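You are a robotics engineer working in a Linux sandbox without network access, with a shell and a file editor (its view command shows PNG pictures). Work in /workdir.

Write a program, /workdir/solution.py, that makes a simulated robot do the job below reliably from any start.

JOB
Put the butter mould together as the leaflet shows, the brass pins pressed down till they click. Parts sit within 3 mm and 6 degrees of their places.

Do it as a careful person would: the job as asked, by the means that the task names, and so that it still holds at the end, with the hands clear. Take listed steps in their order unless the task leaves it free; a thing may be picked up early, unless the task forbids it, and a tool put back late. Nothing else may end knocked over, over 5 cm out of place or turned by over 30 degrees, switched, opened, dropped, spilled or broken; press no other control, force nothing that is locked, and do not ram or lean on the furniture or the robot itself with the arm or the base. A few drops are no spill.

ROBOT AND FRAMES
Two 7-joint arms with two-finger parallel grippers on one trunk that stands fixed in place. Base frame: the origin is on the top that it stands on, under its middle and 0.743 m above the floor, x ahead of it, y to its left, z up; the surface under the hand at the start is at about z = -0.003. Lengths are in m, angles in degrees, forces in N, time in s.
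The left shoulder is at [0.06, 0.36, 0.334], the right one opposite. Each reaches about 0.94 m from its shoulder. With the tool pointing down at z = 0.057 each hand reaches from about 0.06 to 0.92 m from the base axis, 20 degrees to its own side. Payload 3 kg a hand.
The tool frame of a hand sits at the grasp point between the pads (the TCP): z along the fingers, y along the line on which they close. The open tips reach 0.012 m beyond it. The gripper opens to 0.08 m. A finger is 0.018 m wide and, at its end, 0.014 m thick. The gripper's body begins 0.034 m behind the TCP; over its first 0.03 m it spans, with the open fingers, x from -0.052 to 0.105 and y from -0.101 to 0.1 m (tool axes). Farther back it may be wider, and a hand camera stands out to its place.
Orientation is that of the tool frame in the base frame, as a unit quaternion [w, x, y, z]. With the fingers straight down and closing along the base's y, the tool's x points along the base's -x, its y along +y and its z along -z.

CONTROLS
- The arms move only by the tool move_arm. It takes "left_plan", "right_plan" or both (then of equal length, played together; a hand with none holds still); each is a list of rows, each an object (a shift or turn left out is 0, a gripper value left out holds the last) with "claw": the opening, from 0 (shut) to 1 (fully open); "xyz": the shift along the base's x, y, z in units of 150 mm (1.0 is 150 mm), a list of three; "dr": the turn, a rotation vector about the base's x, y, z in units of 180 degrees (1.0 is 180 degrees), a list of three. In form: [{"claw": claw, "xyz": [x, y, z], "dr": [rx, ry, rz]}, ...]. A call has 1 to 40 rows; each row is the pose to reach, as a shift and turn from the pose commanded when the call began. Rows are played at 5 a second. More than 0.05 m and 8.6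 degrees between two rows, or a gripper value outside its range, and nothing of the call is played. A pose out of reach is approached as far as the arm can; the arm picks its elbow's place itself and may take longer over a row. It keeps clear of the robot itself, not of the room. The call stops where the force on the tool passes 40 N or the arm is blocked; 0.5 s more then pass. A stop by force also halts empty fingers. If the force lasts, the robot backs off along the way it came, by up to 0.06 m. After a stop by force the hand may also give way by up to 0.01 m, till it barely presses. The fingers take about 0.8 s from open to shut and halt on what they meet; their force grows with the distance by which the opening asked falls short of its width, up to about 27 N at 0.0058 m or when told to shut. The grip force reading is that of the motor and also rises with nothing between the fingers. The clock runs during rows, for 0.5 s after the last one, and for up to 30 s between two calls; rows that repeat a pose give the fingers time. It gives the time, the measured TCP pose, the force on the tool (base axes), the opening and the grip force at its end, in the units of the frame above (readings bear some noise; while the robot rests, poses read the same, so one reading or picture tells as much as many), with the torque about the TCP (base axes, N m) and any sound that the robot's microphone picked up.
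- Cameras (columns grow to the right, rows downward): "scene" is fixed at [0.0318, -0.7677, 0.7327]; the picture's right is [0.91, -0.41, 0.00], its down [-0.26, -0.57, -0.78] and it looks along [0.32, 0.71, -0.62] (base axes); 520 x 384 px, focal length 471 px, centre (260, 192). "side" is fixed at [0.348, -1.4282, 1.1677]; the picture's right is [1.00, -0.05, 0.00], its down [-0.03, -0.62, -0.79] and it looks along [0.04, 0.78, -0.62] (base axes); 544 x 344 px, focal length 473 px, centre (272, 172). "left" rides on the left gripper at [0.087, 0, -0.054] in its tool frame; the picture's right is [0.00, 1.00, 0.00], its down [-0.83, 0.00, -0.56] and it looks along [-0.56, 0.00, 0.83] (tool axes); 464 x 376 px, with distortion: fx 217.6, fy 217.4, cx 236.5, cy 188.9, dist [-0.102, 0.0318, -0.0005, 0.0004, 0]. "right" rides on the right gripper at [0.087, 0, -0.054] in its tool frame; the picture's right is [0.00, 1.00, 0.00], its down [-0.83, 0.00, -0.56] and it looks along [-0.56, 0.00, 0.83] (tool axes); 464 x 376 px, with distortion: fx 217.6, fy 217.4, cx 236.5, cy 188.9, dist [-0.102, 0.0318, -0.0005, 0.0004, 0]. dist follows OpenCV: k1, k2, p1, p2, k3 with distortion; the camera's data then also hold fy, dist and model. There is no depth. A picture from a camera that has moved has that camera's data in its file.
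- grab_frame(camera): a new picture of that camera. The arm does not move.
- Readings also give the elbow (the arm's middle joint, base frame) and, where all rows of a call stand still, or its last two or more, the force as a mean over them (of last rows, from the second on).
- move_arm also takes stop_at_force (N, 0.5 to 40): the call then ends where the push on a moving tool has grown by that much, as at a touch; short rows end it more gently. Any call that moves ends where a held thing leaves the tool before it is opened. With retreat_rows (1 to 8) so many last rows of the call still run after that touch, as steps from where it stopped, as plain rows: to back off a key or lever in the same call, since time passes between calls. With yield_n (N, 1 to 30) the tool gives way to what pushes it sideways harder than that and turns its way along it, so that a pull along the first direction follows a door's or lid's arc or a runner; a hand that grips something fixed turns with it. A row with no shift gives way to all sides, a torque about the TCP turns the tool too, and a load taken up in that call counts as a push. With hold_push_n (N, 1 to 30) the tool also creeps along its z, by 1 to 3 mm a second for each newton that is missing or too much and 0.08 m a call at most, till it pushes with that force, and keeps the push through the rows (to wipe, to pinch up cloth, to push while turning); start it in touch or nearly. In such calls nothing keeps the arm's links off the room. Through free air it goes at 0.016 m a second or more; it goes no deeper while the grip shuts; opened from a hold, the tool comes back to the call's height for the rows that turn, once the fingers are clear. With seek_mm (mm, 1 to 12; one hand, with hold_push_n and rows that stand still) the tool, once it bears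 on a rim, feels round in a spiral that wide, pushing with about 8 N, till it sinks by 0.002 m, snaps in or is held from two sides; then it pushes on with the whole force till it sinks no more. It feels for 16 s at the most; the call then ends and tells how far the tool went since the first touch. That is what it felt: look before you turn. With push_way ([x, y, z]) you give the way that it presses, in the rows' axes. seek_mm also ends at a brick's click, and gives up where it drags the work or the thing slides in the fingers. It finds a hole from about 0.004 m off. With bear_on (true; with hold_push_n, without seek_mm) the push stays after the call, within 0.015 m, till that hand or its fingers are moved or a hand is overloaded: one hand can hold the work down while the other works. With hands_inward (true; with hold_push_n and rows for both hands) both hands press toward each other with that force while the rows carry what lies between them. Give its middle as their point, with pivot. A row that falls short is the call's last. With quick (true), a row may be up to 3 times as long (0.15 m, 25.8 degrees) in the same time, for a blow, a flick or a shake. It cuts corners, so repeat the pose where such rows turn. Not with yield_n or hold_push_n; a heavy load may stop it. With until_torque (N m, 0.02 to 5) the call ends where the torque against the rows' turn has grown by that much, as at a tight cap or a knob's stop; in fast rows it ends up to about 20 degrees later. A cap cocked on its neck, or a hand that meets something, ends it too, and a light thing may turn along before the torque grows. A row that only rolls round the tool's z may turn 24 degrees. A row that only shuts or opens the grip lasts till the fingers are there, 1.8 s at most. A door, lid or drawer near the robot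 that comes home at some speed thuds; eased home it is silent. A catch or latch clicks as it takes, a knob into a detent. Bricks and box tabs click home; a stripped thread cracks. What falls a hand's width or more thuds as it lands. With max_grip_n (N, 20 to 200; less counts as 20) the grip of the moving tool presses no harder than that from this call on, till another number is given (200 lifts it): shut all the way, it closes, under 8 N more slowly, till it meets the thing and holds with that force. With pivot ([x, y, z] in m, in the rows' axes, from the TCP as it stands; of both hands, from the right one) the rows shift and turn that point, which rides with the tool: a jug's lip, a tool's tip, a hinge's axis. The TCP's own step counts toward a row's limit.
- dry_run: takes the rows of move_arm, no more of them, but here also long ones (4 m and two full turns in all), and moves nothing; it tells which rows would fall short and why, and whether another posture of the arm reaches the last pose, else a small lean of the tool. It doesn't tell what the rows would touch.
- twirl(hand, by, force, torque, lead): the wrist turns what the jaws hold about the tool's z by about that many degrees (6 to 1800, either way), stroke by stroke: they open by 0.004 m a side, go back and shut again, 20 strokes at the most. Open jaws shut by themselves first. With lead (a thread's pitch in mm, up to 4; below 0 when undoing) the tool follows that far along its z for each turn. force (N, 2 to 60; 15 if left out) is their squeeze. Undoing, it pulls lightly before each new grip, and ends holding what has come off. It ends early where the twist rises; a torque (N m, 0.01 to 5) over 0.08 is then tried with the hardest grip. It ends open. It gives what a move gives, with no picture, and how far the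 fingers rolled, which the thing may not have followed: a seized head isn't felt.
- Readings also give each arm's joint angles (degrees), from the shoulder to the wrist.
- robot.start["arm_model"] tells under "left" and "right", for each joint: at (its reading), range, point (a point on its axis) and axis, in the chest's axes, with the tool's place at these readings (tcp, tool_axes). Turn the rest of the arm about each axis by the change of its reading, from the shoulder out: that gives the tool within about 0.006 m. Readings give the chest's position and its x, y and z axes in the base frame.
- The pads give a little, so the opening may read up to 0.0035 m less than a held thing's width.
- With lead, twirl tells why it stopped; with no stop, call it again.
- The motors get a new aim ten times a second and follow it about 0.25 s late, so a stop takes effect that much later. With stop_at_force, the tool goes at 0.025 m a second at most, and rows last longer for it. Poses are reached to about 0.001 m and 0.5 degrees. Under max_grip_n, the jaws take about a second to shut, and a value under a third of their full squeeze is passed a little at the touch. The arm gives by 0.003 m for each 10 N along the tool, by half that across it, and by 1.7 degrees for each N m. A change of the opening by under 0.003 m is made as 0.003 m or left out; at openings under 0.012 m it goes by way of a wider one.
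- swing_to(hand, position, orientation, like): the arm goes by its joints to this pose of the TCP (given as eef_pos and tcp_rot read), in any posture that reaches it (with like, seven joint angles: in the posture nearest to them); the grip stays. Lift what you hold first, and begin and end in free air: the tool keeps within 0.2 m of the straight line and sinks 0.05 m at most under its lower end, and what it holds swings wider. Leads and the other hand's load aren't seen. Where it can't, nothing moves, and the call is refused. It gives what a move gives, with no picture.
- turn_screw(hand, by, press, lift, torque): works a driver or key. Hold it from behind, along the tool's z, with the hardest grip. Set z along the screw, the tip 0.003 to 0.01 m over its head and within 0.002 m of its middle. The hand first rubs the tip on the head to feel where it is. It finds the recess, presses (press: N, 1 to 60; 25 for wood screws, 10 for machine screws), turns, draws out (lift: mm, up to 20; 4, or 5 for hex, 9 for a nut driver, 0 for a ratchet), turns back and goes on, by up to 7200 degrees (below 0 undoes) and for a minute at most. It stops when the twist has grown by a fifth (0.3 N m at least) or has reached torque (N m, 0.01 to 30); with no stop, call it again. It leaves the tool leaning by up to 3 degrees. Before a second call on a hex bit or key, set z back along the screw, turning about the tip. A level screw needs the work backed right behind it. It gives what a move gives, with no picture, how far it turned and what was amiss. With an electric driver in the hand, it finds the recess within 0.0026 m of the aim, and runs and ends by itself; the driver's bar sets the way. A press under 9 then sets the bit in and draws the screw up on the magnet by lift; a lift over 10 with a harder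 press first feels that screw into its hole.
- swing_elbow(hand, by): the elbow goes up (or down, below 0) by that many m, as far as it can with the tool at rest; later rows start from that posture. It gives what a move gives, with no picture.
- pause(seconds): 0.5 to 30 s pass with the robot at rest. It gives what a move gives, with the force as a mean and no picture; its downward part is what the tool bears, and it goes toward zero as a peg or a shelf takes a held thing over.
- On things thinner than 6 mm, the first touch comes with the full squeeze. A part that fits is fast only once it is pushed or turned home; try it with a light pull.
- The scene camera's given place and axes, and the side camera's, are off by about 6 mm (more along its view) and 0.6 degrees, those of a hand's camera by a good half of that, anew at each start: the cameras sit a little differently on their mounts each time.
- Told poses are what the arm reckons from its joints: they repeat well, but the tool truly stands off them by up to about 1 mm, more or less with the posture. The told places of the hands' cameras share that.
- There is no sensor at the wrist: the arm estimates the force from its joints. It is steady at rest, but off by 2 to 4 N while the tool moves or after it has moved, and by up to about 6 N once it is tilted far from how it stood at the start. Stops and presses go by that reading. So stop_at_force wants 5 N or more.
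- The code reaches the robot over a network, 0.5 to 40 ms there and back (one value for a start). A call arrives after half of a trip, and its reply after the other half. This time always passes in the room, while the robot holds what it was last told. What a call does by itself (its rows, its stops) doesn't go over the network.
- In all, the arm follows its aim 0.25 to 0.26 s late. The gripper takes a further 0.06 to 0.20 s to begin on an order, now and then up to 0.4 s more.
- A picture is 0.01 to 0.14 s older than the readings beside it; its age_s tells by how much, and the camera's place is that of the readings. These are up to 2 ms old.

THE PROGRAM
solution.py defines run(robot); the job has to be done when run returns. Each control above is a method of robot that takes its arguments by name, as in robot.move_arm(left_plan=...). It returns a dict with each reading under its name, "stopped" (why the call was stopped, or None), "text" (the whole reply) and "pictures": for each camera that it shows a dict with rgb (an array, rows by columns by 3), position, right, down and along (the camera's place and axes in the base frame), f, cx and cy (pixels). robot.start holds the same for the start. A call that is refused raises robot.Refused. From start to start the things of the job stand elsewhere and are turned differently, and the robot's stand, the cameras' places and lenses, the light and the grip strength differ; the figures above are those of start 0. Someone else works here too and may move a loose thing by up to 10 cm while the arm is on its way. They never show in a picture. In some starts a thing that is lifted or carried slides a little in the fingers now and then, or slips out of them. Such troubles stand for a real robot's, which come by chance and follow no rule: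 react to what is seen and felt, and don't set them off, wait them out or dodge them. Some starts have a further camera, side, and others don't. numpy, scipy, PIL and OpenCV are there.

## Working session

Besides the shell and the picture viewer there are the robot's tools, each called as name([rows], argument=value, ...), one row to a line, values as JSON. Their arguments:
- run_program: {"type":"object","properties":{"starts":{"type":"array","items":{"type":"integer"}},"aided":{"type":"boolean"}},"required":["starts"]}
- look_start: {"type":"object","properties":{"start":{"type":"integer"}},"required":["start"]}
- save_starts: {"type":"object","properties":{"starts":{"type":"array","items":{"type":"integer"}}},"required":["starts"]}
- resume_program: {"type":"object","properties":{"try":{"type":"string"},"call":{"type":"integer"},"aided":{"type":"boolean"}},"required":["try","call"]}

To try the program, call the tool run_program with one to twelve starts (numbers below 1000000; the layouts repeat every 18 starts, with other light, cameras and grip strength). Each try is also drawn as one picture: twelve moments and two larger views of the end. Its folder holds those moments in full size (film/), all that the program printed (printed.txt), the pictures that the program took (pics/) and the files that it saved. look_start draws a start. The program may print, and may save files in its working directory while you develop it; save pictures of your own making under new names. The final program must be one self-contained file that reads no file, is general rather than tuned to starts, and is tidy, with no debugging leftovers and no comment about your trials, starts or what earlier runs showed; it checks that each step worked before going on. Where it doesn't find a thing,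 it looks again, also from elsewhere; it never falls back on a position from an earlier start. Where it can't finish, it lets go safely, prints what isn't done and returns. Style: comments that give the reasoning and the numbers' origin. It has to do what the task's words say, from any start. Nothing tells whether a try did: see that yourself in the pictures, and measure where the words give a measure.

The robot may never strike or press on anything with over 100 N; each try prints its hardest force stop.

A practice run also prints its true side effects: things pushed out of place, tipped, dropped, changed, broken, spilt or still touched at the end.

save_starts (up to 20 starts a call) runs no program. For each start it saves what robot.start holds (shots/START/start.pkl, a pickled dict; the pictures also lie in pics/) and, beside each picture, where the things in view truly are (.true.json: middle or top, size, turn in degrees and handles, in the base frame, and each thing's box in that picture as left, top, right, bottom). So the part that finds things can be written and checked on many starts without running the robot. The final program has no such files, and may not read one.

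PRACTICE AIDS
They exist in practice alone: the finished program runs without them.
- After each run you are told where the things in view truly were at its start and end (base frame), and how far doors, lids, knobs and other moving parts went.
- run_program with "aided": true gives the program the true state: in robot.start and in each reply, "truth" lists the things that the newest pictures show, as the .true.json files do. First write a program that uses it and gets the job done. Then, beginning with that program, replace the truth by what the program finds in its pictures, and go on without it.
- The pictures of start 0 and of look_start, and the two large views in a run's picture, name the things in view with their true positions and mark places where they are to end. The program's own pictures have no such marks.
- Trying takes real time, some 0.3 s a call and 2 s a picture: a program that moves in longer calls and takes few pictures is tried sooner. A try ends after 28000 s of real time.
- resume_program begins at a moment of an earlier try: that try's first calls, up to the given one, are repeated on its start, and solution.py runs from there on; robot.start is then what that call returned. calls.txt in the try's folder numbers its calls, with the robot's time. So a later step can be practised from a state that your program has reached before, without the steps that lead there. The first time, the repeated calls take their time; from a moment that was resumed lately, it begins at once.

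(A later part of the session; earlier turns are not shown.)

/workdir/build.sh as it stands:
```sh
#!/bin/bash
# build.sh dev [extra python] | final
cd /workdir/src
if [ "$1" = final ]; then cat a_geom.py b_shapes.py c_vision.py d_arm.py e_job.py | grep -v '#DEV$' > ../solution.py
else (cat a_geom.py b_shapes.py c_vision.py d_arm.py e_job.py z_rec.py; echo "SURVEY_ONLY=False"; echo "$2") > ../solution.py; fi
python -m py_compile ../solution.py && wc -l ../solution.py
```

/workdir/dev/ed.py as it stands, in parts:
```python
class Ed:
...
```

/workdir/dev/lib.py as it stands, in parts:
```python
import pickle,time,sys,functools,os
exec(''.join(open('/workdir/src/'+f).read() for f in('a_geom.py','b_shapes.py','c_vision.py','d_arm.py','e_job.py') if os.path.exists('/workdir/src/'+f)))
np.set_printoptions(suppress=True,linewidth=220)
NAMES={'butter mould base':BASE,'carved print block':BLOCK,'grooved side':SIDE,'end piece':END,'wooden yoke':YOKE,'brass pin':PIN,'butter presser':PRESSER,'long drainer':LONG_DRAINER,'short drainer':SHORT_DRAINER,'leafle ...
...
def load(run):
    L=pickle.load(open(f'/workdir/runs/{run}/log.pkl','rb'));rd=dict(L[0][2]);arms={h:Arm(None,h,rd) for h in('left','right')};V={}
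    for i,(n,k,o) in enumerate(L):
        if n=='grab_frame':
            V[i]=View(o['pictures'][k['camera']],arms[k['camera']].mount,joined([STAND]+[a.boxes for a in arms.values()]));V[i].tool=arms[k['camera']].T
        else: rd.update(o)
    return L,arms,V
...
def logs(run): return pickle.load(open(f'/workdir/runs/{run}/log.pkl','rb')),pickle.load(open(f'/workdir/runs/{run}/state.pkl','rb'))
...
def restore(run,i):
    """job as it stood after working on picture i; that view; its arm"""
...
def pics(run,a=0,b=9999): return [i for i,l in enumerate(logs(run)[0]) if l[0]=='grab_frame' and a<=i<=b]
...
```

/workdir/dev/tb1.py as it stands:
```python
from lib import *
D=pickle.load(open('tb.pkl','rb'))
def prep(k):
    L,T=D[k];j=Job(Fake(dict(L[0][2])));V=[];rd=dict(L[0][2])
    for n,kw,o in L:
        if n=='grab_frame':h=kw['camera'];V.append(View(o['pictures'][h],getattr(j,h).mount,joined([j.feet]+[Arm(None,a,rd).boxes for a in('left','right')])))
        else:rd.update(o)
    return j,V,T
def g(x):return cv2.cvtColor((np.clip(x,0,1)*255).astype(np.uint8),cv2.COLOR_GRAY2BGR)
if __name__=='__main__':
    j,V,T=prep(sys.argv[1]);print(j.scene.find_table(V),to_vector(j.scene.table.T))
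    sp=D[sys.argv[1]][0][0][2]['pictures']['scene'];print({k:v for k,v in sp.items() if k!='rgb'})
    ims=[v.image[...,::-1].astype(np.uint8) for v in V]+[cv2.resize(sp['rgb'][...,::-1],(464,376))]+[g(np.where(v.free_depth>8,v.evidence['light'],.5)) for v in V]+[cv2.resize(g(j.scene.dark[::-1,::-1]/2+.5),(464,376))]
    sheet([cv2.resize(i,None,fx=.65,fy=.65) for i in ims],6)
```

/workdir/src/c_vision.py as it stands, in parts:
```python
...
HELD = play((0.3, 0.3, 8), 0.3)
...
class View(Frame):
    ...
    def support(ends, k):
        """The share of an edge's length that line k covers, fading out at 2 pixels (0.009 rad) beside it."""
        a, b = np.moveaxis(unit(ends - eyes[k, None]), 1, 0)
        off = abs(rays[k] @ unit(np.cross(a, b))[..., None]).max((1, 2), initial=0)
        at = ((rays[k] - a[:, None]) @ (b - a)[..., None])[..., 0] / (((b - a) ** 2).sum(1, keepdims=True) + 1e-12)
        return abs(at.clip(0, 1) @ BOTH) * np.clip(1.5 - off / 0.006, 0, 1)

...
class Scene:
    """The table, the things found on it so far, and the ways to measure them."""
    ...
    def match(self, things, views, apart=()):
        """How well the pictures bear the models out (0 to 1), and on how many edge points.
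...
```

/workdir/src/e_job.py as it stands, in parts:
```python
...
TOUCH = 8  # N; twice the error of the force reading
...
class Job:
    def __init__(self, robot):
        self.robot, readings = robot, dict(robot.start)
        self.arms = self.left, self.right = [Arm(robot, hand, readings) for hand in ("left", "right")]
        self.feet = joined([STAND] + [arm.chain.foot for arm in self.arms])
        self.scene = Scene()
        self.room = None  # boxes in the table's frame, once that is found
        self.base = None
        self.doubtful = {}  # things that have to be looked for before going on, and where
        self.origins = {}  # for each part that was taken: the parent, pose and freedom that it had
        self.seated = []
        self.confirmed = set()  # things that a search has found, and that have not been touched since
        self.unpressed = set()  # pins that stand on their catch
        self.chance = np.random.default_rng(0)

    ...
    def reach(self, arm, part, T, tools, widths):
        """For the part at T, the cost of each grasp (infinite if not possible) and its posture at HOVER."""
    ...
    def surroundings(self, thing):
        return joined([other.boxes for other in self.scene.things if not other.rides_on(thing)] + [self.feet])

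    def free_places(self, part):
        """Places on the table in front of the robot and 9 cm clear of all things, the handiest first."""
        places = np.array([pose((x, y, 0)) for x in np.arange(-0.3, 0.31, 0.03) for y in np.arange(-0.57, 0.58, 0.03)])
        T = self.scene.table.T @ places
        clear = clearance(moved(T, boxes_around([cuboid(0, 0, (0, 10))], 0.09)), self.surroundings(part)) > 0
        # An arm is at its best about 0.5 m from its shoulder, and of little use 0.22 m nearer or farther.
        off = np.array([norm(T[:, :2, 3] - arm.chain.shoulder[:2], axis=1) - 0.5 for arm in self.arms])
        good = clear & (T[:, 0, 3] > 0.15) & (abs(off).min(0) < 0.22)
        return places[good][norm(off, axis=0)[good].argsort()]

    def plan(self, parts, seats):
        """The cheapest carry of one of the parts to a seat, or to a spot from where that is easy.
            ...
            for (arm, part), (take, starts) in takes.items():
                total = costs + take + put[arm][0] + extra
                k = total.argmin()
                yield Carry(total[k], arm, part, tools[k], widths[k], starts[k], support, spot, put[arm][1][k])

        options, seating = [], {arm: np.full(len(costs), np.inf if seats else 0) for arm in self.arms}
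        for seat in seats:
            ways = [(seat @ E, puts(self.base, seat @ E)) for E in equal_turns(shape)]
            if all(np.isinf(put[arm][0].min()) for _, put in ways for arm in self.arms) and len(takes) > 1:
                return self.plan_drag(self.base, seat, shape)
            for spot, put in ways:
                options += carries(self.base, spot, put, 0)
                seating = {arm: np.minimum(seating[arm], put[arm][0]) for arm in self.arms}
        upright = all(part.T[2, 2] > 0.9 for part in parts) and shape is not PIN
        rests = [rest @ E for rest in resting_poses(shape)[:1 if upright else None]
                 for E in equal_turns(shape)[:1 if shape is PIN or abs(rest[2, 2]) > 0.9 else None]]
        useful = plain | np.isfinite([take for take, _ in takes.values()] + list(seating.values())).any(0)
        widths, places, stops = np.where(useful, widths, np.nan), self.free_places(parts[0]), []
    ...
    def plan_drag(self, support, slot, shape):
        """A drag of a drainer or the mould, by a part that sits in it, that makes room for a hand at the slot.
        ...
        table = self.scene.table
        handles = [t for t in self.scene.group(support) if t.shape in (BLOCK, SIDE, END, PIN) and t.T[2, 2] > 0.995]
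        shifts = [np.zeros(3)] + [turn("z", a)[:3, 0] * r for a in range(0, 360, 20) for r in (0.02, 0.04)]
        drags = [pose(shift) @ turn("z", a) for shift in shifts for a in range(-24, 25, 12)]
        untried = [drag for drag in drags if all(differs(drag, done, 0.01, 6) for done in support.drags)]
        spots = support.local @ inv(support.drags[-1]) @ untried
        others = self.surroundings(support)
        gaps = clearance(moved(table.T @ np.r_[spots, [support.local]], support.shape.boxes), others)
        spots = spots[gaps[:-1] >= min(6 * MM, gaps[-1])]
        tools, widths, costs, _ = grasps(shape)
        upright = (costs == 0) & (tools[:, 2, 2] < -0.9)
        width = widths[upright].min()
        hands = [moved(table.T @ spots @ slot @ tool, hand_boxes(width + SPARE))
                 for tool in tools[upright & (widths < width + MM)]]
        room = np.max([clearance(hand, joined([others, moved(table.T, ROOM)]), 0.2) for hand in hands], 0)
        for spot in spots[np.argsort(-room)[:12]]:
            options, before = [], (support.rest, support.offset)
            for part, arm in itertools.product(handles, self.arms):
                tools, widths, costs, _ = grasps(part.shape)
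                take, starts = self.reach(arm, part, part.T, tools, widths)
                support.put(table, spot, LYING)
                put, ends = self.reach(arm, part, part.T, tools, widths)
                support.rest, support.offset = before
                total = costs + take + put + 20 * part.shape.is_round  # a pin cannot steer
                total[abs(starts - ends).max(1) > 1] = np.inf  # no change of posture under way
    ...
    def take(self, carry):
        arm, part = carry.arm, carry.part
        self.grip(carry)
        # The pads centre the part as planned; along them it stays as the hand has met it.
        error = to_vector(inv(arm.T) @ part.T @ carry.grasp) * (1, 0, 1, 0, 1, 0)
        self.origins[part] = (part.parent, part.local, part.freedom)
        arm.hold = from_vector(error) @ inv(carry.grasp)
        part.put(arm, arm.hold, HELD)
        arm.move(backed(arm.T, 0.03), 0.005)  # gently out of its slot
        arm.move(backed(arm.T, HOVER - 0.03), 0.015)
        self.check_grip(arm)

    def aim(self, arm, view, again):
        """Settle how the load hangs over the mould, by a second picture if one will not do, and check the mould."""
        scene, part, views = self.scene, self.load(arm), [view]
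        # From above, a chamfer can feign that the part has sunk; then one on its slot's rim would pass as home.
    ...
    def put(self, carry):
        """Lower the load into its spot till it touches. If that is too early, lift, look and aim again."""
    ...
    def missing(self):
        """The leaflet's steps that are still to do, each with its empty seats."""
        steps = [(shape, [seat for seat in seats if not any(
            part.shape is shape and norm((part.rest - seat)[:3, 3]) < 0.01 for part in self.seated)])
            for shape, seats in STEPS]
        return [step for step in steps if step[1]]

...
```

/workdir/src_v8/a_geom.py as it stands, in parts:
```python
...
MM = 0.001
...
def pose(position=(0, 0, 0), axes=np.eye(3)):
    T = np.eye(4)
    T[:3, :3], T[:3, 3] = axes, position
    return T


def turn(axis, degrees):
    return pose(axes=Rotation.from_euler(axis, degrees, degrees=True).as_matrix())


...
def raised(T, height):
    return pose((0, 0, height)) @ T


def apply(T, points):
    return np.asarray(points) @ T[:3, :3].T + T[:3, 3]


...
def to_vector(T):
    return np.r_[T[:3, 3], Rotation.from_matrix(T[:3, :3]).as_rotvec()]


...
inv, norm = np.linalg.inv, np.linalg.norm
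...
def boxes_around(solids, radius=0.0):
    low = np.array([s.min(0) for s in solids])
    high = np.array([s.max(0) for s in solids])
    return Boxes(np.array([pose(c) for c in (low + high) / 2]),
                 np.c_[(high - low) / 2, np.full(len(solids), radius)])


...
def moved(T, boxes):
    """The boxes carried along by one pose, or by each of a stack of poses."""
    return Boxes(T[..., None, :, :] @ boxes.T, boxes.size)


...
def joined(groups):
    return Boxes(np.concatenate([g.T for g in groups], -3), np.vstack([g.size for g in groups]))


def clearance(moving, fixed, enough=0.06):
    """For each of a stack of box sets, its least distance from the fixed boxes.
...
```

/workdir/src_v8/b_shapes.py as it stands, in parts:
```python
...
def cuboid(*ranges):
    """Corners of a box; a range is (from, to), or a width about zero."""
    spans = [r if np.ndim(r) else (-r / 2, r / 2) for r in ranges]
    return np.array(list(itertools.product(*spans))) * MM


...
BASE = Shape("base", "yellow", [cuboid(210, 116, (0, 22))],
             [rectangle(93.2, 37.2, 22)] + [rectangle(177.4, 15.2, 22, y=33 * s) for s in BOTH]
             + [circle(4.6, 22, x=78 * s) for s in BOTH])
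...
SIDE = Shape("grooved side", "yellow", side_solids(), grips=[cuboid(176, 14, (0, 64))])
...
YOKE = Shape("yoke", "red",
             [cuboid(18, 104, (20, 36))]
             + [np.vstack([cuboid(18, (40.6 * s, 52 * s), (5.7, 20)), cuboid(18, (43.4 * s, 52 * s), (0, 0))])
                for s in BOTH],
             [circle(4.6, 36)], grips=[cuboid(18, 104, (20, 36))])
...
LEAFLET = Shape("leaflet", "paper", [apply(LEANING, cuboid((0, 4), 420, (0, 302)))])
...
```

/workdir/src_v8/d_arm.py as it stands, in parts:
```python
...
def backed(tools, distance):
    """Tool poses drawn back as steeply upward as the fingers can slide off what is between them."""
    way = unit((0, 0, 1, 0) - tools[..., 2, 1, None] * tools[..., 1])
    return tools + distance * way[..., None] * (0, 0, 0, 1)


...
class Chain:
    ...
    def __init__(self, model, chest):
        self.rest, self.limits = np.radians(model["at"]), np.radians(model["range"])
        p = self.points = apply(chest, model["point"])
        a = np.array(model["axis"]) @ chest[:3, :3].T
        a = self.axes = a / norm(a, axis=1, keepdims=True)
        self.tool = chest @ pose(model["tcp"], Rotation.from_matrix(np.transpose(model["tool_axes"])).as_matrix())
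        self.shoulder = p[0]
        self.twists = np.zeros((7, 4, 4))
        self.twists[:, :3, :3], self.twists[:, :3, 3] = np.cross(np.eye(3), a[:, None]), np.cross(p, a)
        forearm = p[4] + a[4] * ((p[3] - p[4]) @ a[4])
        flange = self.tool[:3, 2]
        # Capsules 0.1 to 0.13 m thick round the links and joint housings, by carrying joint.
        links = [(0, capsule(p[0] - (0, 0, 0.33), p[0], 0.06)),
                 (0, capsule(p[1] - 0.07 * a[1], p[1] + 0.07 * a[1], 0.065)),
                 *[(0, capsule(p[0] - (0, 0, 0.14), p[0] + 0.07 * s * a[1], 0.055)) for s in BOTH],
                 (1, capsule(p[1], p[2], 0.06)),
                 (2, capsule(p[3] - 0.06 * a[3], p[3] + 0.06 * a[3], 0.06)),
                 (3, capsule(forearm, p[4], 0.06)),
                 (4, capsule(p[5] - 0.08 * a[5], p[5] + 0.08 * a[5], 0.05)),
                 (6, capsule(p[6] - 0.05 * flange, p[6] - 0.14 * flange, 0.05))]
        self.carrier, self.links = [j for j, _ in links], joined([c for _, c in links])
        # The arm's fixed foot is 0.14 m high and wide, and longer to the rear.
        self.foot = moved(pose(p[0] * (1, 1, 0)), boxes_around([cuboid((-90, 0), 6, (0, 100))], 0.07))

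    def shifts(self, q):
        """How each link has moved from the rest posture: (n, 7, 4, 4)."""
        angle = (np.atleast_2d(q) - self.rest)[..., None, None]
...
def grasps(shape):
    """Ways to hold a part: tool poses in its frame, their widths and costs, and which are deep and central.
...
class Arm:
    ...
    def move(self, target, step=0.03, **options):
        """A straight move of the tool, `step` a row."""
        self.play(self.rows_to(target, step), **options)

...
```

View /workdir/dev/a.png

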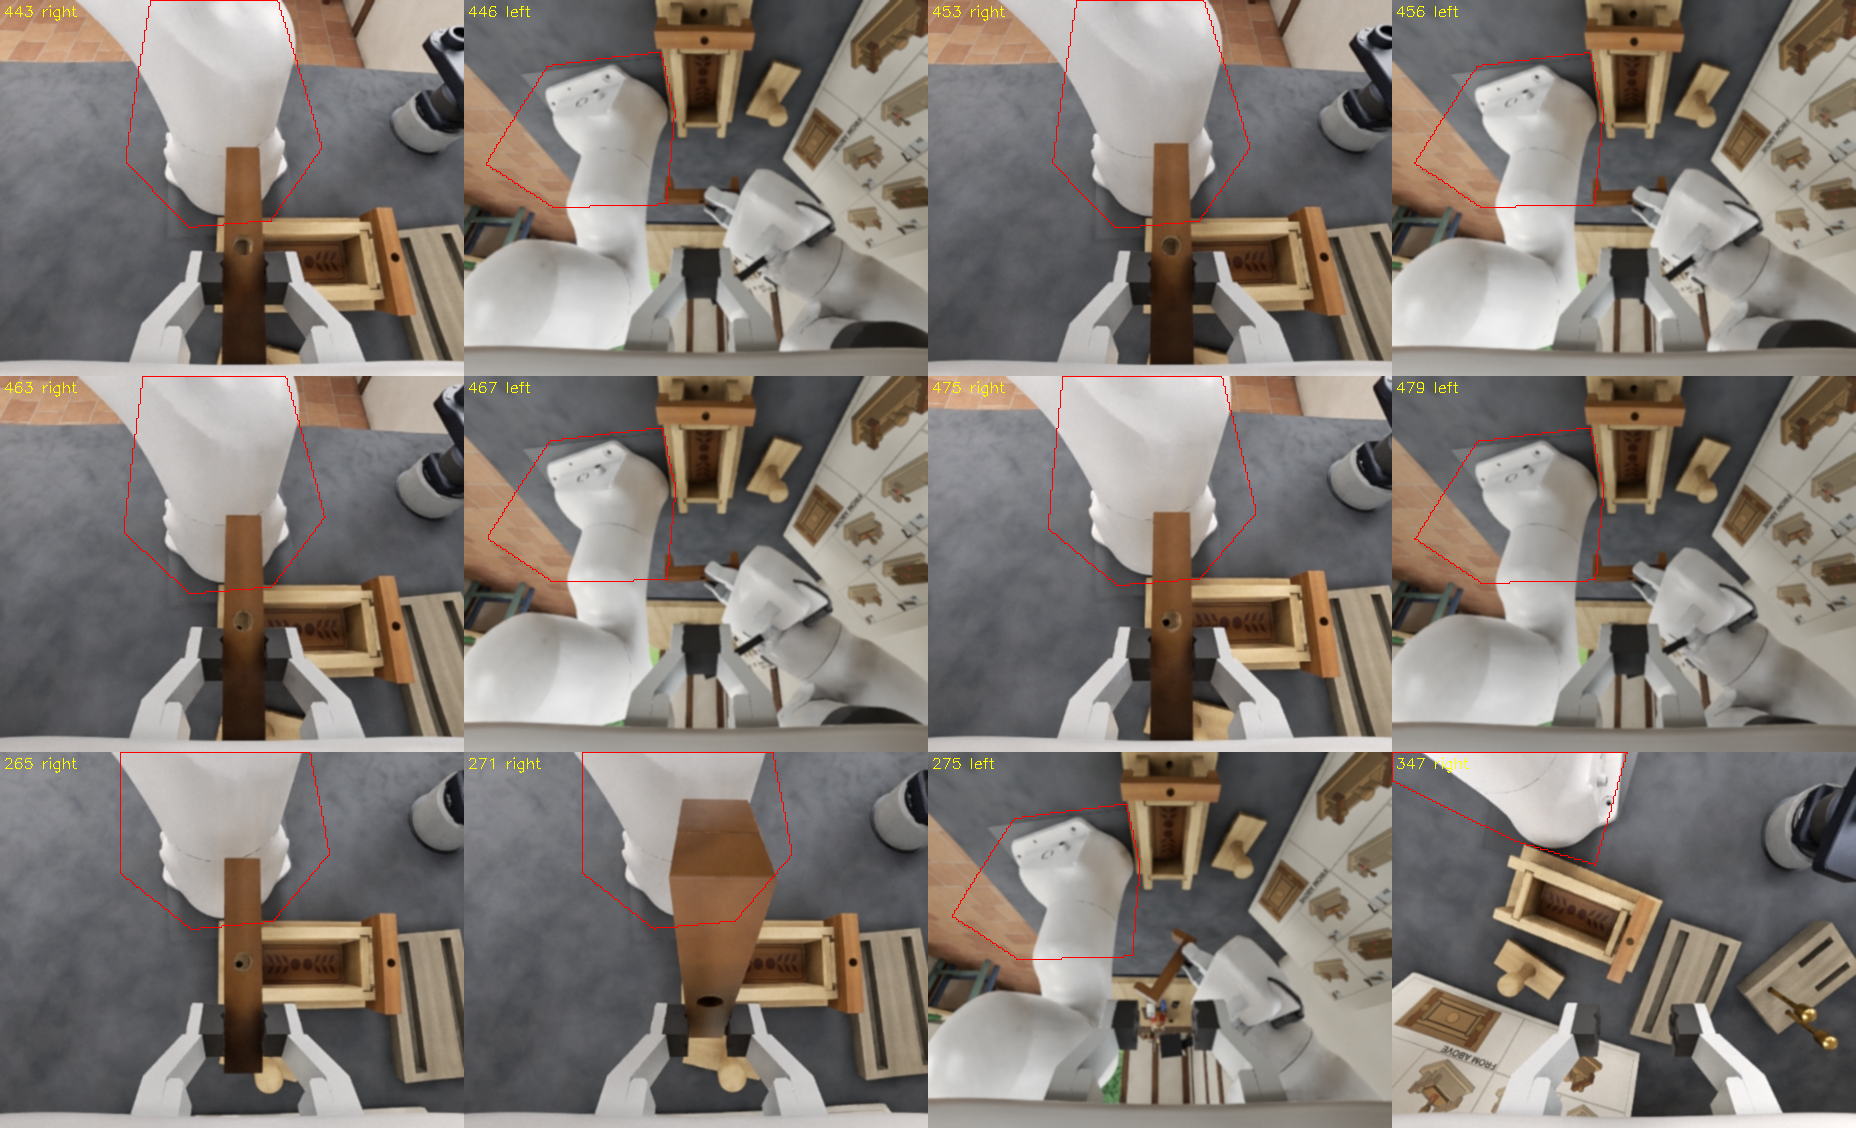

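```bash
cd /workdir/dev; cat > t4.py <<'E'
from lib import *
import glob
L,S=logs('029_start94')
for i in range(54,62):
    print(i,L[i][0],[(t['centre'],t['yaw'],t['tilt'],t['foot_top_z']) for t in L[i][2].get('truth',[]) if 'block' in t['name']])
# nearest approach of any thing (true, untilted) to the shoulder axes, by height
rows=[]
for f in sorted(glob.glob('/workdir/runs/0*/log.pkl')):
    run=f.split('/')[-2]
    try:L=pickle.load(open(f,'rb'))
    except Exception:continue
    seen=set()
    for i,(n,k,o) in enumerate(L):
        for t in (o.get('truth',[]) if isinstance(o,dict) else []):
            sh=NAMES.get(t['name'])
            if sh is None or sh is LEAFLET or t['tilt']>1 or t['foot_top_z'][0]>.2:continue
            for y in (-.36,.36):
                if norm(np.array(t['centre'][:2])-(.06,y))>.24:continue
                T=pose([*t['centre'][:2],t['foot_top_z'][0]])@turn('z',t['yaw'])
                p=apply(inv(T),np.array([.06,y,0]))[:2];h=sh.corners[:,:2].max(0);c=np.clip(p,-h,h);w=apply(T,np.r_[c,0])[:2]-(.06,y)
                key=(sh.name,*np.round(w/.004),round(t['foot_top_z'][0]/.02))
                if norm(w)<.125 and key not in seen:
                    seen.add(key);rows.append((norm(w),run,i,sh.name,y,(w*1000).round(),t['foot_top_z']))
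    del L
for r in sorted(rows,key=lambda r:r[0])[:75]:print('%.3f'%r[0],*r[1:])
E
python t4.py
```

```text
54 move_arm [([0.133, -0.474, 0.01], -70.0, 0, [-0.001, 0.021])]
55 move_arm [([0.133, -0.474, 0.01], -70.0, 0, [-0.001, 0.021])]
56 move_arm [([0.134, -0.474, 0.01], -69.0, 0, [-0.001, 0.021])]
57 move_arm [([0.134, -0.475, 0.033], -69.0, 11, [0.012, 0.053])]
58 move_arm [([0.136, -0.482, 0.112], -69.0, 30, [0.076, 0.148])]
59 swing_to [([0.206, -0.267, 0.127], 84.0, 34, [0.087, 0.166])]
60 pause [([0.205, -0.267, 0.127], 84.0, 34, [0.087, 0.166])]
61 grab_frame [([0.205, -0.267, 0.127], 84.0, 34, [0.087, 0.166])]
0.074 029_start94 63 base -0.36 [73. -9.] [-0.001, 0.021]
0.076 024_start58 0 base -0.36 [76. -8.] [-0.001, 0.021]
0.076 029_start94 0 base -0.36 [76. -8.] [-0.001, 0.021]
0.077 030_start94 0 base -0.36 [77. -8.] [-0.001, 0.021]
0.078 024_start58 0 print block -0.36 [ 31. -72.] [-0.001, 0.02]
0.078 029_start94 0 print block -0.36 [ 31. -72.] [-0.001, 0.021]
0.079 030_start94 55 base -0.36 [78. -8.] [-0.001, 0.021]
0.079 029_start94 385 base -0.36 [79. -7.] [-0.001, 0.021]
0.082 017_start14 104 base -0.36 [70. 43.] [0.0, 0.022]
0.082 022_start50 132 base -0.36 [70. 44.] [-0.005, 0.017]
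0.083 017_start14 147 base -0.36 [72. 42.] [0.0, 0.022]
0.083 015_start14 0 base -0.36 [72. 43.] [0.0, 0.022]
0.083 017_start14 0 base -0.36 [72. 43.] [0.0, 0.022]
0.083 022_start50 0 base -0.36 [72. 43.] [-0.005, 0.017]
0.083 026_start104 0 base -0.36 [72. 43.] [-0.002, 0.02]
0.085 030_start94 437 yoke -0.36 [85.  2.] [0.177, 0.214]
0.085 030_start94 263 yoke -0.36 [85. -0.] [0.169, 0.205]
0.085 030_start94 311 yoke -0.36 [85.  1.] [0.176, 0.212]
0.086 030_start94 267 yoke -0.36 [86.  1.] [0.169, 0.206]
0.086 030_start94 259 yoke -0.36 [86.  1.] [0.177, 0.214]
0.089 030_start94 506 yoke -0.36 [89.  1.] [0.148, 0.185]
0.094 013_start6 419 base -0.36 [73. 60.] [-0.007, 0.015]
0.095 020_start6 149 base -0.36 [74. 59.] [-0.007, 0.015]
0.095 011_start6 68 base -0.36 [75. 58.] [-0.007, 0.015]
0.095 025_start78 71 base -0.36 [75. 58.] [-0.009, 0.013]
0.095 009_start6 0 base -0.36 [76. 58.] [-0.007, 0.015]
0.095 011_start6 0 base -0.36 [76. 58.] [-0.007, 0.015]
0.095 013_start6 0 base -0.36 [76. 58.] [-0.007, 0.015]
0.095 020_start6 0 base -0.36 [76. 58.] [-0.007, 0.015]
0.095 022_start42 0 base -0.36 [76. 58.] [-0.003, 0.019]
0.095 024_start60 0 base -0.36 [76. 58.] [-0.004, 0.018]
0.095 025_start78 0 base -0.36 [76. 58.] [-0.009, 0.013]
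0.095 029_start96 0 base -0.36 [76. 58.] [-0.008, 0.014]
0.095 013_start6 72 base -0.36 [75. 59.] [-0.007, 0.015]
0.095 020_start6 119 base -0.36 [75. 59.] [-0.007, 0.015]
0.095 022_start42 75 base -0.36 [75. 59.] [-0.003, 0.019]
0.097 029_start94 195 grooved side -0.36 [97.  1.] [0.132, 0.197]
0.098 030_start94 45 grooved side -0.36 [98. -1.] [0.131, 0.197]
0.098 030_start94 49 grooved side -0.36 [98. -0.] [0.019, 0.083]
0.098 030_start94 56 grooved side -0.36 [98. -2.] [0.013, 0.077]
0.099 022_start50 282 yoke -0.36 [90. 41.] [0.173, 0.209]
0.099 020_start9 908 presser -0.36 [83. 54.] [-0.002, 0.078]
0.100 015_start14 280 yoke -0.36 [90. 42.] [0.148, 0.185]
0.100 017_start14 263 yoke -0.36 [90. 42.] [0.178, 0.214]
0.100 022_start50 290 yoke -0.36 [90. 42.] [0.151, 0.189]
0.100 026_start104 266 yoke -0.36 [90. 42.] [0.175, 0.212]
0.100 017_start14 267 yoke -0.36 [91. 41.] [0.15, 0.187]
0.100 020_start9 945 presser -0.36 [84. 54.] [0.028, 0.11]
0.100 026_start104 387 yoke -0.36 [91. 43.] [0.056, 0.092]
0.100 015_start14 285 yoke -0.36 [91. 42.] [0.058, 0.094]
0.100 017_start14 272 yoke -0.36 [91. 42.] [0.058, 0.094]
0.100 026_start104 270 yoke -0.36 [91. 42.] [0.152, 0.188]
0.100 026_start104 275 yoke -0.36 [91. 42.] [0.056, 0.092]
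0.101 022_start50 292 yoke -0.36 [92. 40.] [0.053, 0.089]
0.101 022_start50 286 yoke -0.36 [91. 43.] [0.152, 0.188]
0.101 026_start104 274 yoke -0.36 [91. 43.] [0.152, 0.188]
0.101 015_start10 0 base 0.36 [ 33. -96.] [-0.004, 0.018]
0.101 017_start10 0 base 0.36 [ 33. -96.] [-0.004, 0.018]
0.101 018_start10 0 base 0.36 [ 33. -96.] [-0.004, 0.018]
0.101 023_start46 0 base 0.36 [ 33. -96.] [-0.005, 0.017]
0.101 024_start64 0 base 0.36 [ 33. -96.] [-0.009, 0.013]
0.101 015_start14 276 yoke -0.36 [92. 42.] [0.177, 0.214]
0.101 023_start46 101 base 0.36 [ 34. -96.] [-0.005, 0.017]
0.102 015_start14 445 yoke -0.36 [92. 43.] [0.058, 0.094]
0.104 013_start25 300 base -0.36 [94. 45.] [-0.008, 0.014]
0.105 013_start25 157 base -0.36 [96. 43.] [-0.008, 0.014]
0.105 019_start25 179 base -0.36 [98. 38.] [-0.008, 0.014]
0.105 026_start97 219 base -0.36 [98. 38.] [-0.009, 0.013]
0.106 017_start14 136 grooved side -0.36 [92. 52.] [0.135, 0.199]
0.106 009_start25 0 base -0.36 [98. 41.] [-0.008, 0.014]
0.106 013_start25 0 base -0.36 [98. 41.] [-0.008, 0.014]
0.106 017_start25 0 base -0.36 [98. 41.] [-0.008, 0.014]
0.106 019_start25 0 base -0.36 [98. 41.] [-0.008, 0.014]
0.106 022_start43 0 base -0.36 [98. 41.] [-0.007, 0.015]
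0.106 024_start61 0 base -0.36 [98. 41.] [-0.008, 0.014]
```

```bash
cd /workdir/dev && cat > /tmp/e.py <<'E'
from ed import Ed
with Ed('d_arm.py') as e:
    e.r('''boxes_around([cuboid((-90, 0), 6, (0, 100))], 0.07))
''','''boxes_around([cuboid((-90, 0), 6, (0, 100))], 0.07))
        # From 0.03 to 0.15 m over the table it is wider than it looks: it stops a part 0.097 m from the axis.
        self.collar = moved(pose(p[0] * (1, 1, 0)), boxes_around([cuboid((-90, 0), 0, (0, 150))], 0.0985))
''')
with Ed('e_job.py') as e:
    e.r('''        self.scene = Scene()
''','''        self.collars = joined([arm.chain.collar for arm in self.arms])
        self.scene = Scene()
''')
    e.r('''        clear = clearance(moved(T, boxes_around([cuboid(0, 0, (0, 10))], 0.09)), self.surroundings(part)) > 0
''','''        around = joined([self.surroundings(part), self.collars])
        clear = clearance(moved(T, boxes_around([cuboid(0, 0, (0, 10))], 0.09)), around) > 0
''')
    e.r('''            if all(np.isinf(put[arm][0].min()) for _, put in ways for arm in self.arms) and len(takes) > 1:
''','''            barred = clearance(moved(self.base.T @ seat[None], shape.boxes), self.collars)[0] < 0
            if len(takes) > 1 and (barred or np.isinf([put[arm][0] for _, put in ways for arm in self.arms]).all()):
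''')
    e.r('''        spots = spots[gaps[:-1] >= min(6 * MM, gaps[-1])]
''','''        spots = spots[gaps[:-1] >= min(6 * MM, gaps[-1])]
        spots = spots[clearance(moved(table.T @ spots @ slot, shape.boxes), self.collars) > 4 * MM]
''')
    e.r('''        for spot in spots[np.argsort(-room)[:12]]:
''','''        room += 10 * clearance(moved(table.T @ spots, support.shape.boxes), self.collars).clip(max=0)  # its other slots
        for spot in spots[np.argsort(-room)[:12]]:
''')
    e.r('''        part.put(arm, arm.hold, HELD)
        arm.move(backed(arm.T, 0.03), 0.005)  # gently out of its slot
''','''        part.put(arm, arm.hold, HELD)
        shifts = np.array([pose(turn("z", a)[:3, 0] * r * MM) for r in range(0, 50, 4) for a in range(0, 360, 20)])
        gaps = clearance(moved(shifts, part.boxes), self.collars)
        if gaps[0] < 0:  # it lies under a foot's collar: out of there by the shortest free way
            free = (gaps > 4 * MM) & (clearance(moved(shifts, part.boxes), self.surroundings(part)) > 0)
            arm.move(raised(shifts[free.argmax()] @ arm.T, 3 * MM), 0.004, stop_at_force=2 * TOUCH)
        arm.move(backed(arm.T, 0.03), 0.005)  # gently out of its slot
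''')
E
PYTHONPATH=. python /tmp/e.py; sed -n '/^def clearance/,/^def /p' ../src/a_geom.py; cat > t5.py <<'E'
from lib import *
def show(run,i,shape):
    j,v,a=restore(run,i);t=time.time()
    seats=dict(j.missing())[shape];parts=[t for t in j.scene.things if t.shape is shape and t not in j.seated]
    print(run,i,[round(1000*clearance(moved(j.base.T@s[None],shape.boxes),j.collars)[0],1) for s in seats])
    for f in (lambda:j.plan(parts,seats),lambda:j.plan_drag(j.base,min(seats,key=lambda s:clearance(moved(j.base.T@s[None],shape.boxes),j.collars)[0]),shape)):
      try:
        c=f();print('  ',type(c).__name__,c.arm.hand,c.part.shape.name,round(c.cost,1),(to_vector(inv(j.base.local)@c.spot)*U).round(),clearance(moved(j.scene.table.T@c.spot[None],BASE.boxes),j.collars),round(time.time()-t))
      except Setback as e:print('  ',e)
    logs.cache_clear()
show('029_start94',78,SIDE);show('030_start94',211,YOKE)
i=[int(l.split('>')[0]) for l in open('../runs/026_start104/notes.txt') if '> seat <end' in l][-1];show('026_start104',i,YOKE)
E
python t5.py; cd ..; python - <<'E'
import glob,re,collections
D=collections.defaultdict(list)
for f in sorted(glob.glob('runs/*/printed.txt')):
    r=f.split('/')[1];s=int(r.split('start')[1])
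    if 'is put together' in open(f).read():D[s%18].append(r[:3])
for k in range(18):print(k,D[k])
E
```

```text
def clearance(moving, fixed, enough=0.06):
    """For each of a stack of box sets, its least distance from the fixed boxes.

    The gap along any direction is a lower bound of the distance. Tried are the 15
    separating axes and the line between the boxes' (nearly) closest points.
    """
    def nearest(T, half, point):
        local = np.einsum("...ji,...j->...i", T[..., :3, :3], point - T[..., :3, 3])
        local = np.clip(local, -half, half)
        return np.einsum("...ij,...j->...i", T[..., :3, :3], local) + T[..., :3, 3]

    centres = moving.T[:, :, None, :3, 3]
    rough = norm(nearest(fixed.T, fixed.size[:, :3], centres) - centres, axis=-1)
    rough -= (norm(moving.size[:, :3], axis=1) + moving.size[:, 3])[:, None] + fixed.size[:, 3]
    k, i, j = np.nonzero(rough < enough)
    A, a, B, b = moving.T[k, i], moving.size[i], fixed.T[j], fixed.size[j]
    on_a = A[:, :3, 3]
    for _ in range(3):
        on_b = nearest(B, b[:, :3], on_a)
        on_a = nearest(A, a[:, :3], on_b)
    u, v = A[:, :3, :3].transpose(0, 2, 1), B[:, :3, :3].transpose(0, 2, 1)
    crossed = np.cross(u[:, :, None], v[:, None]).reshape(-1, 9, 3)
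    axes = np.concatenate([u, v, crossed, (on_b - on_a)[:, None]], 1) + 1e-9
    axes /= norm(axes, axis=2, keepdims=True)
    gaps = (abs(axes @ (B - A)[:, :3, 3:]) - abs(axes @ A[:, :3, :3]) @ a[:, :3, None]
            - abs(axes @ B[:, :3, :3]) @ b[:, :3, None])
    least = np.full(len(moving.T), enough)
    np.minimum.at(least, k, gaps.max((1, 2), initial=-1) - a[:, 3] - b[:, 3])
    return least


029_start94 78 [np.float64(-5.8), np.float64(59.7)]
   Drag left print block 5.0 [ -7.  39.   0.   0.   0. -12.] [-0.00437669] 2
   Drag left print block 5.0 [ -7.  39.   0.   0.   0. -12.] [-0.00437669] 2
030_start94 211 [np.float64(-12.7), np.float64(60.0)]
   Drag left end piece 0.5 [ -7.  39.  -0.  -0.  -0. -12.] [0.00047179] 3
   Drag left end piece 0.5 [ -7.  39.  -0.  -0.  -0. -12.] [0.00047179] 5
026_start104 248 [np.float64(60.0), np.float64(0.8)]
   Carry left yoke 2.6 [33. 78. 58.  0. -0. 30.] [0.06] 2
   Drag left grooved side 0.0 [ 38.  14.  -0.  -0.   0. -24.] [0.0491629] 4
0 ['019', '025', '029']
1 ['022', '025']
2 ['025']
3 ['017', '025']
4 ['025']
5 ['026']
6 ['020', '022', '025', '029']
7 ['019', '022', '025', '026']
8 ['023', '026']
9 ['020', '025', '029']
10 ['017', '023']
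11 ['013', '023', '026']
12 ['023', '026']
13 ['019', '025', '026']
14 ['015', '017', '022', '026']
15 ['017', '025', '029']
16 ['022', '025', '029']
17 ['021', '022', '026']
```

```bash
cd /workdir/dev; cat > t6.py <<'E'
from tb1 import *
import collections
G=collections.defaultdict(list)
for k,(L,T) in D.items():
    b=[t for t in L[0][2].get('truth',[]) if 'base' in t['name']]
    G[int(k)%18].append((int(k),*(b[0]['centre'][:2] if b else ())))
for k in range(18):print(k,sorted(G[k]))
E
python t6.py; ls ../shots
```

```text
0 [(0, 0.228, -0.105), (54, 0.228, -0.105), (72, 0.228, -0.105), (90, 0.228, -0.105)]
1 [(1, 0.272, -0.162), (37, 0.272, -0.162), (55, 0.272, -0.162), (73, 0.272, -0.162), (91, 0.272, -0.162)]
2 [(2, 0.38, -0.051), (56, 0.38, -0.051), (74, 0.38, -0.051), (92, 0.38, -0.051)]
3 [(3, 0.275, 0.206), (39, 0.275, 0.206), (57, 0.275, 0.206), (75, 0.275, 0.206), (93, 0.275, 0.206)]
4 [(4, 0.359, 0.209), (58, 0.204, -0.276), (76, 0.359, 0.209), (94, 0.204, -0.276)]
5 [(23, 0.329, 0.245), (41, 0.329, 0.245), (59, 0.329, 0.245), (95, 0.329, 0.245)]
6 [(6, 0.233, -0.232), (42, 0.233, -0.232), (60, 0.233, -0.232), (78, 0.233, -0.232), (96, 0.233, -0.232)]
7 [(25, 0.273, -0.286), (43, 0.273, -0.286), (61, 0.273, -0.286), (79, 0.273, -0.286), (97, 0.273, -0.286)]
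8 [(8, 0.294, -0.203), (44, 0.294, -0.203), (62, 0.294, -0.203), (98, 0.294, -0.203)]
9 [(9, 0.191, -0.177), (63, 0.191, -0.177), (81, 0.191, -0.177), (99, 0.191, -0.177)]
10 [(10, 0.201, 0.212), (46, 0.201, 0.212), (64, 0.201, 0.212)]
11 [(11, 0.258, -0.27), (47, 0.258, -0.27), (65, 0.258, -0.27), (101, 0.258, -0.27)]
12 [(12, 0.291, -0.032), (48, 0.291, -0.032), (102, 0.281, -0.25)]
13 [(13, 0.264, 0.163), (85, 0.209, -0.152), (103, 0.264, 0.163)]
14 [(14, 0.251, -0.305), (50, 0.251, -0.305), (104, 0.251, -0.305)]
15 [(15, 0.396, -0.242), (87, 0.396, -0.242), (105, 0.396, -0.242)]
16 [(16, 0.223, 0.225), (52, 0.274, 0.274), (88, 0.223, 0.226), (106, 0.223, 0.226)]
17 [(17, 0.256, 0.227), (53, 0.256, 0.227), (107, 0.256, 0.227)]
0
1
10
11
12
13
14
15
16
17
18
2
23
25
3
36
4
41
43
6
8
9
```

```bash
cd /workdir/dev; cat n1.py; cat > n2.py <<'E'
import lib,glob,re
from lib import *
for f in sorted(glob.glob('/workdir/runs/02[0-9]_*/notes.txt')):
    run=f.split('/')[-2];ls=[l for l in open(f) if re.match(r'\d+> plan .* Nudge',l) or 'no hand can get' in l]
    if not ls or not os.path.exists(f'/workdir/runs/{run}/log.pkl'):continue
    for l in ls[:3]:
        n=int(l.split('>')[0]);i=pics(run,0,n)[-1]
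        try:j,v,a=restore(run,i)
        except Exception as e:print(run,'x',e);continue
        nm=l.split('<')[1].split()[0] if '<' in l else l.split('at the ')[1].split()[0]
        c=[t for t in j.scene.things if t.shape.name.startswith(nm) and t not in j.seated];part=min(c,key=lambda t:t.T[2,2])
        tools,widths,costs,_=grasps(part.shape);o=[]
        for sp in (.016,.010,.006,.004):
            lib.SPARE=sp;o.append([int(np.isfinite(j.reach(a,part,part.T,tools,widths)[0]).sum()) for a in j.arms])
        print(run,n,nm,'table' if part.parent is j.scene.table else part.parent.shape.name,o)
    logs.cache_clear()
E
python n2.py
```

```text
from lib import *
import glob,re
for f in sorted(glob.glob('../runs/02[0-6]*/notes.txt')+glob.glob('../runs/019*/notes.txt'))[int(sys.argv[1])::2]:
    run=f.split('/')[2];txt=open(f).read()
    hits=re.findall(r'(\d+)> plan \w+ <(\w+)[^>]*> ([\d.]+) (Nudge|Drag)',txt)
    hits=[h for h in hits if h[3]=='Nudge'][:9]
    if not hits:continue
    L,S=logs(run)
    for i,name,c,kind in hits:
        k=max(x for x in S if x<=int(i));j,v,arm=restore(run,k)
        ps=[t for t in j.scene.things if t.shape.name.startswith(name) and t not in j.seated]
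        p=min(ps,key=lambda t:t.T[2,2]);seats=dict(j.missing())[p.shape];t=time.time()
        try:
            o=j.plan([p],seats);s='%s %.1f'%(type(o).__name__,o.cost)+(' w%.0f roll %.2f down %.2f %s'%(o.width*1e3,(p.T@o.grasp)[2,1],(p.T@o.grasp)[2,2],'seat' if o.support is j.base else 'table') if isinstance(o,Carry) else '')
        except Setback as e:s=str(e)
        print(run,i,name,p.T[2,:3].round(2),'was',kind,c,'now',s,'%.0fs'%(time.time()-t),flush=True)
    logs.cache_clear()
020_start6 196 grooved table [[0, 0], [0, 0], [0, 0], [0, 0]]
020_start8 102 grooved table [[0, 0], [0, 0], [0, 0], [0, 0]]
020_start9 472 brass long drainer [[8, 8], [8, 8], [8, 8], [8, 8]]
020_start9 901 presser table [[0, 0], [0, 0], [0, 0], [0, 0]]
021_start12 251 end table [[0, 0], [0, 0], [0, 0], [0, 0]]
021_start12 734 brass base [[0, 0], [0, 0], [0, 0], [0, 0]]
021_start12 752 brass base [[0, 0], [0, 0], [0, 0], [0, 0]]
021_start16 100 grooved table [[0, 0], [0, 0], [0, 0], [0, 0]]
021_start16 124 grooved table [[0, 0], [1, 1], [1, 1], [1, 1]]
021_start17 113 grooved table [[0, 0], [0, 0], [0, 0], [0, 0]]
021_start17 496 brass table [[0, 0], [1, 0], [2, 0], [2, 0]]
022_start52 580 brass table [[4, 4], [6, 5], [6, 5], [6, 5]]
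022_start52 688 brass table [[4, 4], [6, 5], [6, 5], [7, 6]]
022_start52 714 brass table [[10, 10], [11, 10], [11, 10], [8, 7]]
023_start47 75 print table [[0, 0], [0, 0], [48, 36], [48, 36]]
023_start48 230 end table [[0, 0], [0, 0], [0, 0], [0, 0]]
023_start48 252 end table [[0, 0], [0, 0], [0, 0], [0, 0]]
026_start93 165 grooved long drainer [[36, 0], [39, 0], [39, 0], [39, 0]]
026_start93 177 grooved long drainer [[35, 0], [37, 0], [38, 0], [38, 0]]
026_start93 208 grooved table [[17, 0], [21, 0], [21, 0], [21, 0]]
029_start105 337 end table [[0, 0], [0, 0], [0, 0], [0, 0]]
029_start92 360 brass table [[0, 0], [0, 0], [0, 0], [0, 0]]
029_start92 375 brass table [[0, 0], [0, 0], [0, 0], [0, 0]]
029_start92 394 brass table [[0, 0], [0, 0], [0, 0], [0, 0]]
```

```bash
cd /workdir; ./build.sh dev; awk 'length>120 && !/#DEV$/' src/[a-e]_*.py; df -h . | tail -1; du -sh runs
```

```text
2117 ../solution.py
/dev/vda        252G  9.9G   72G  13% /
7.1G	runs
```

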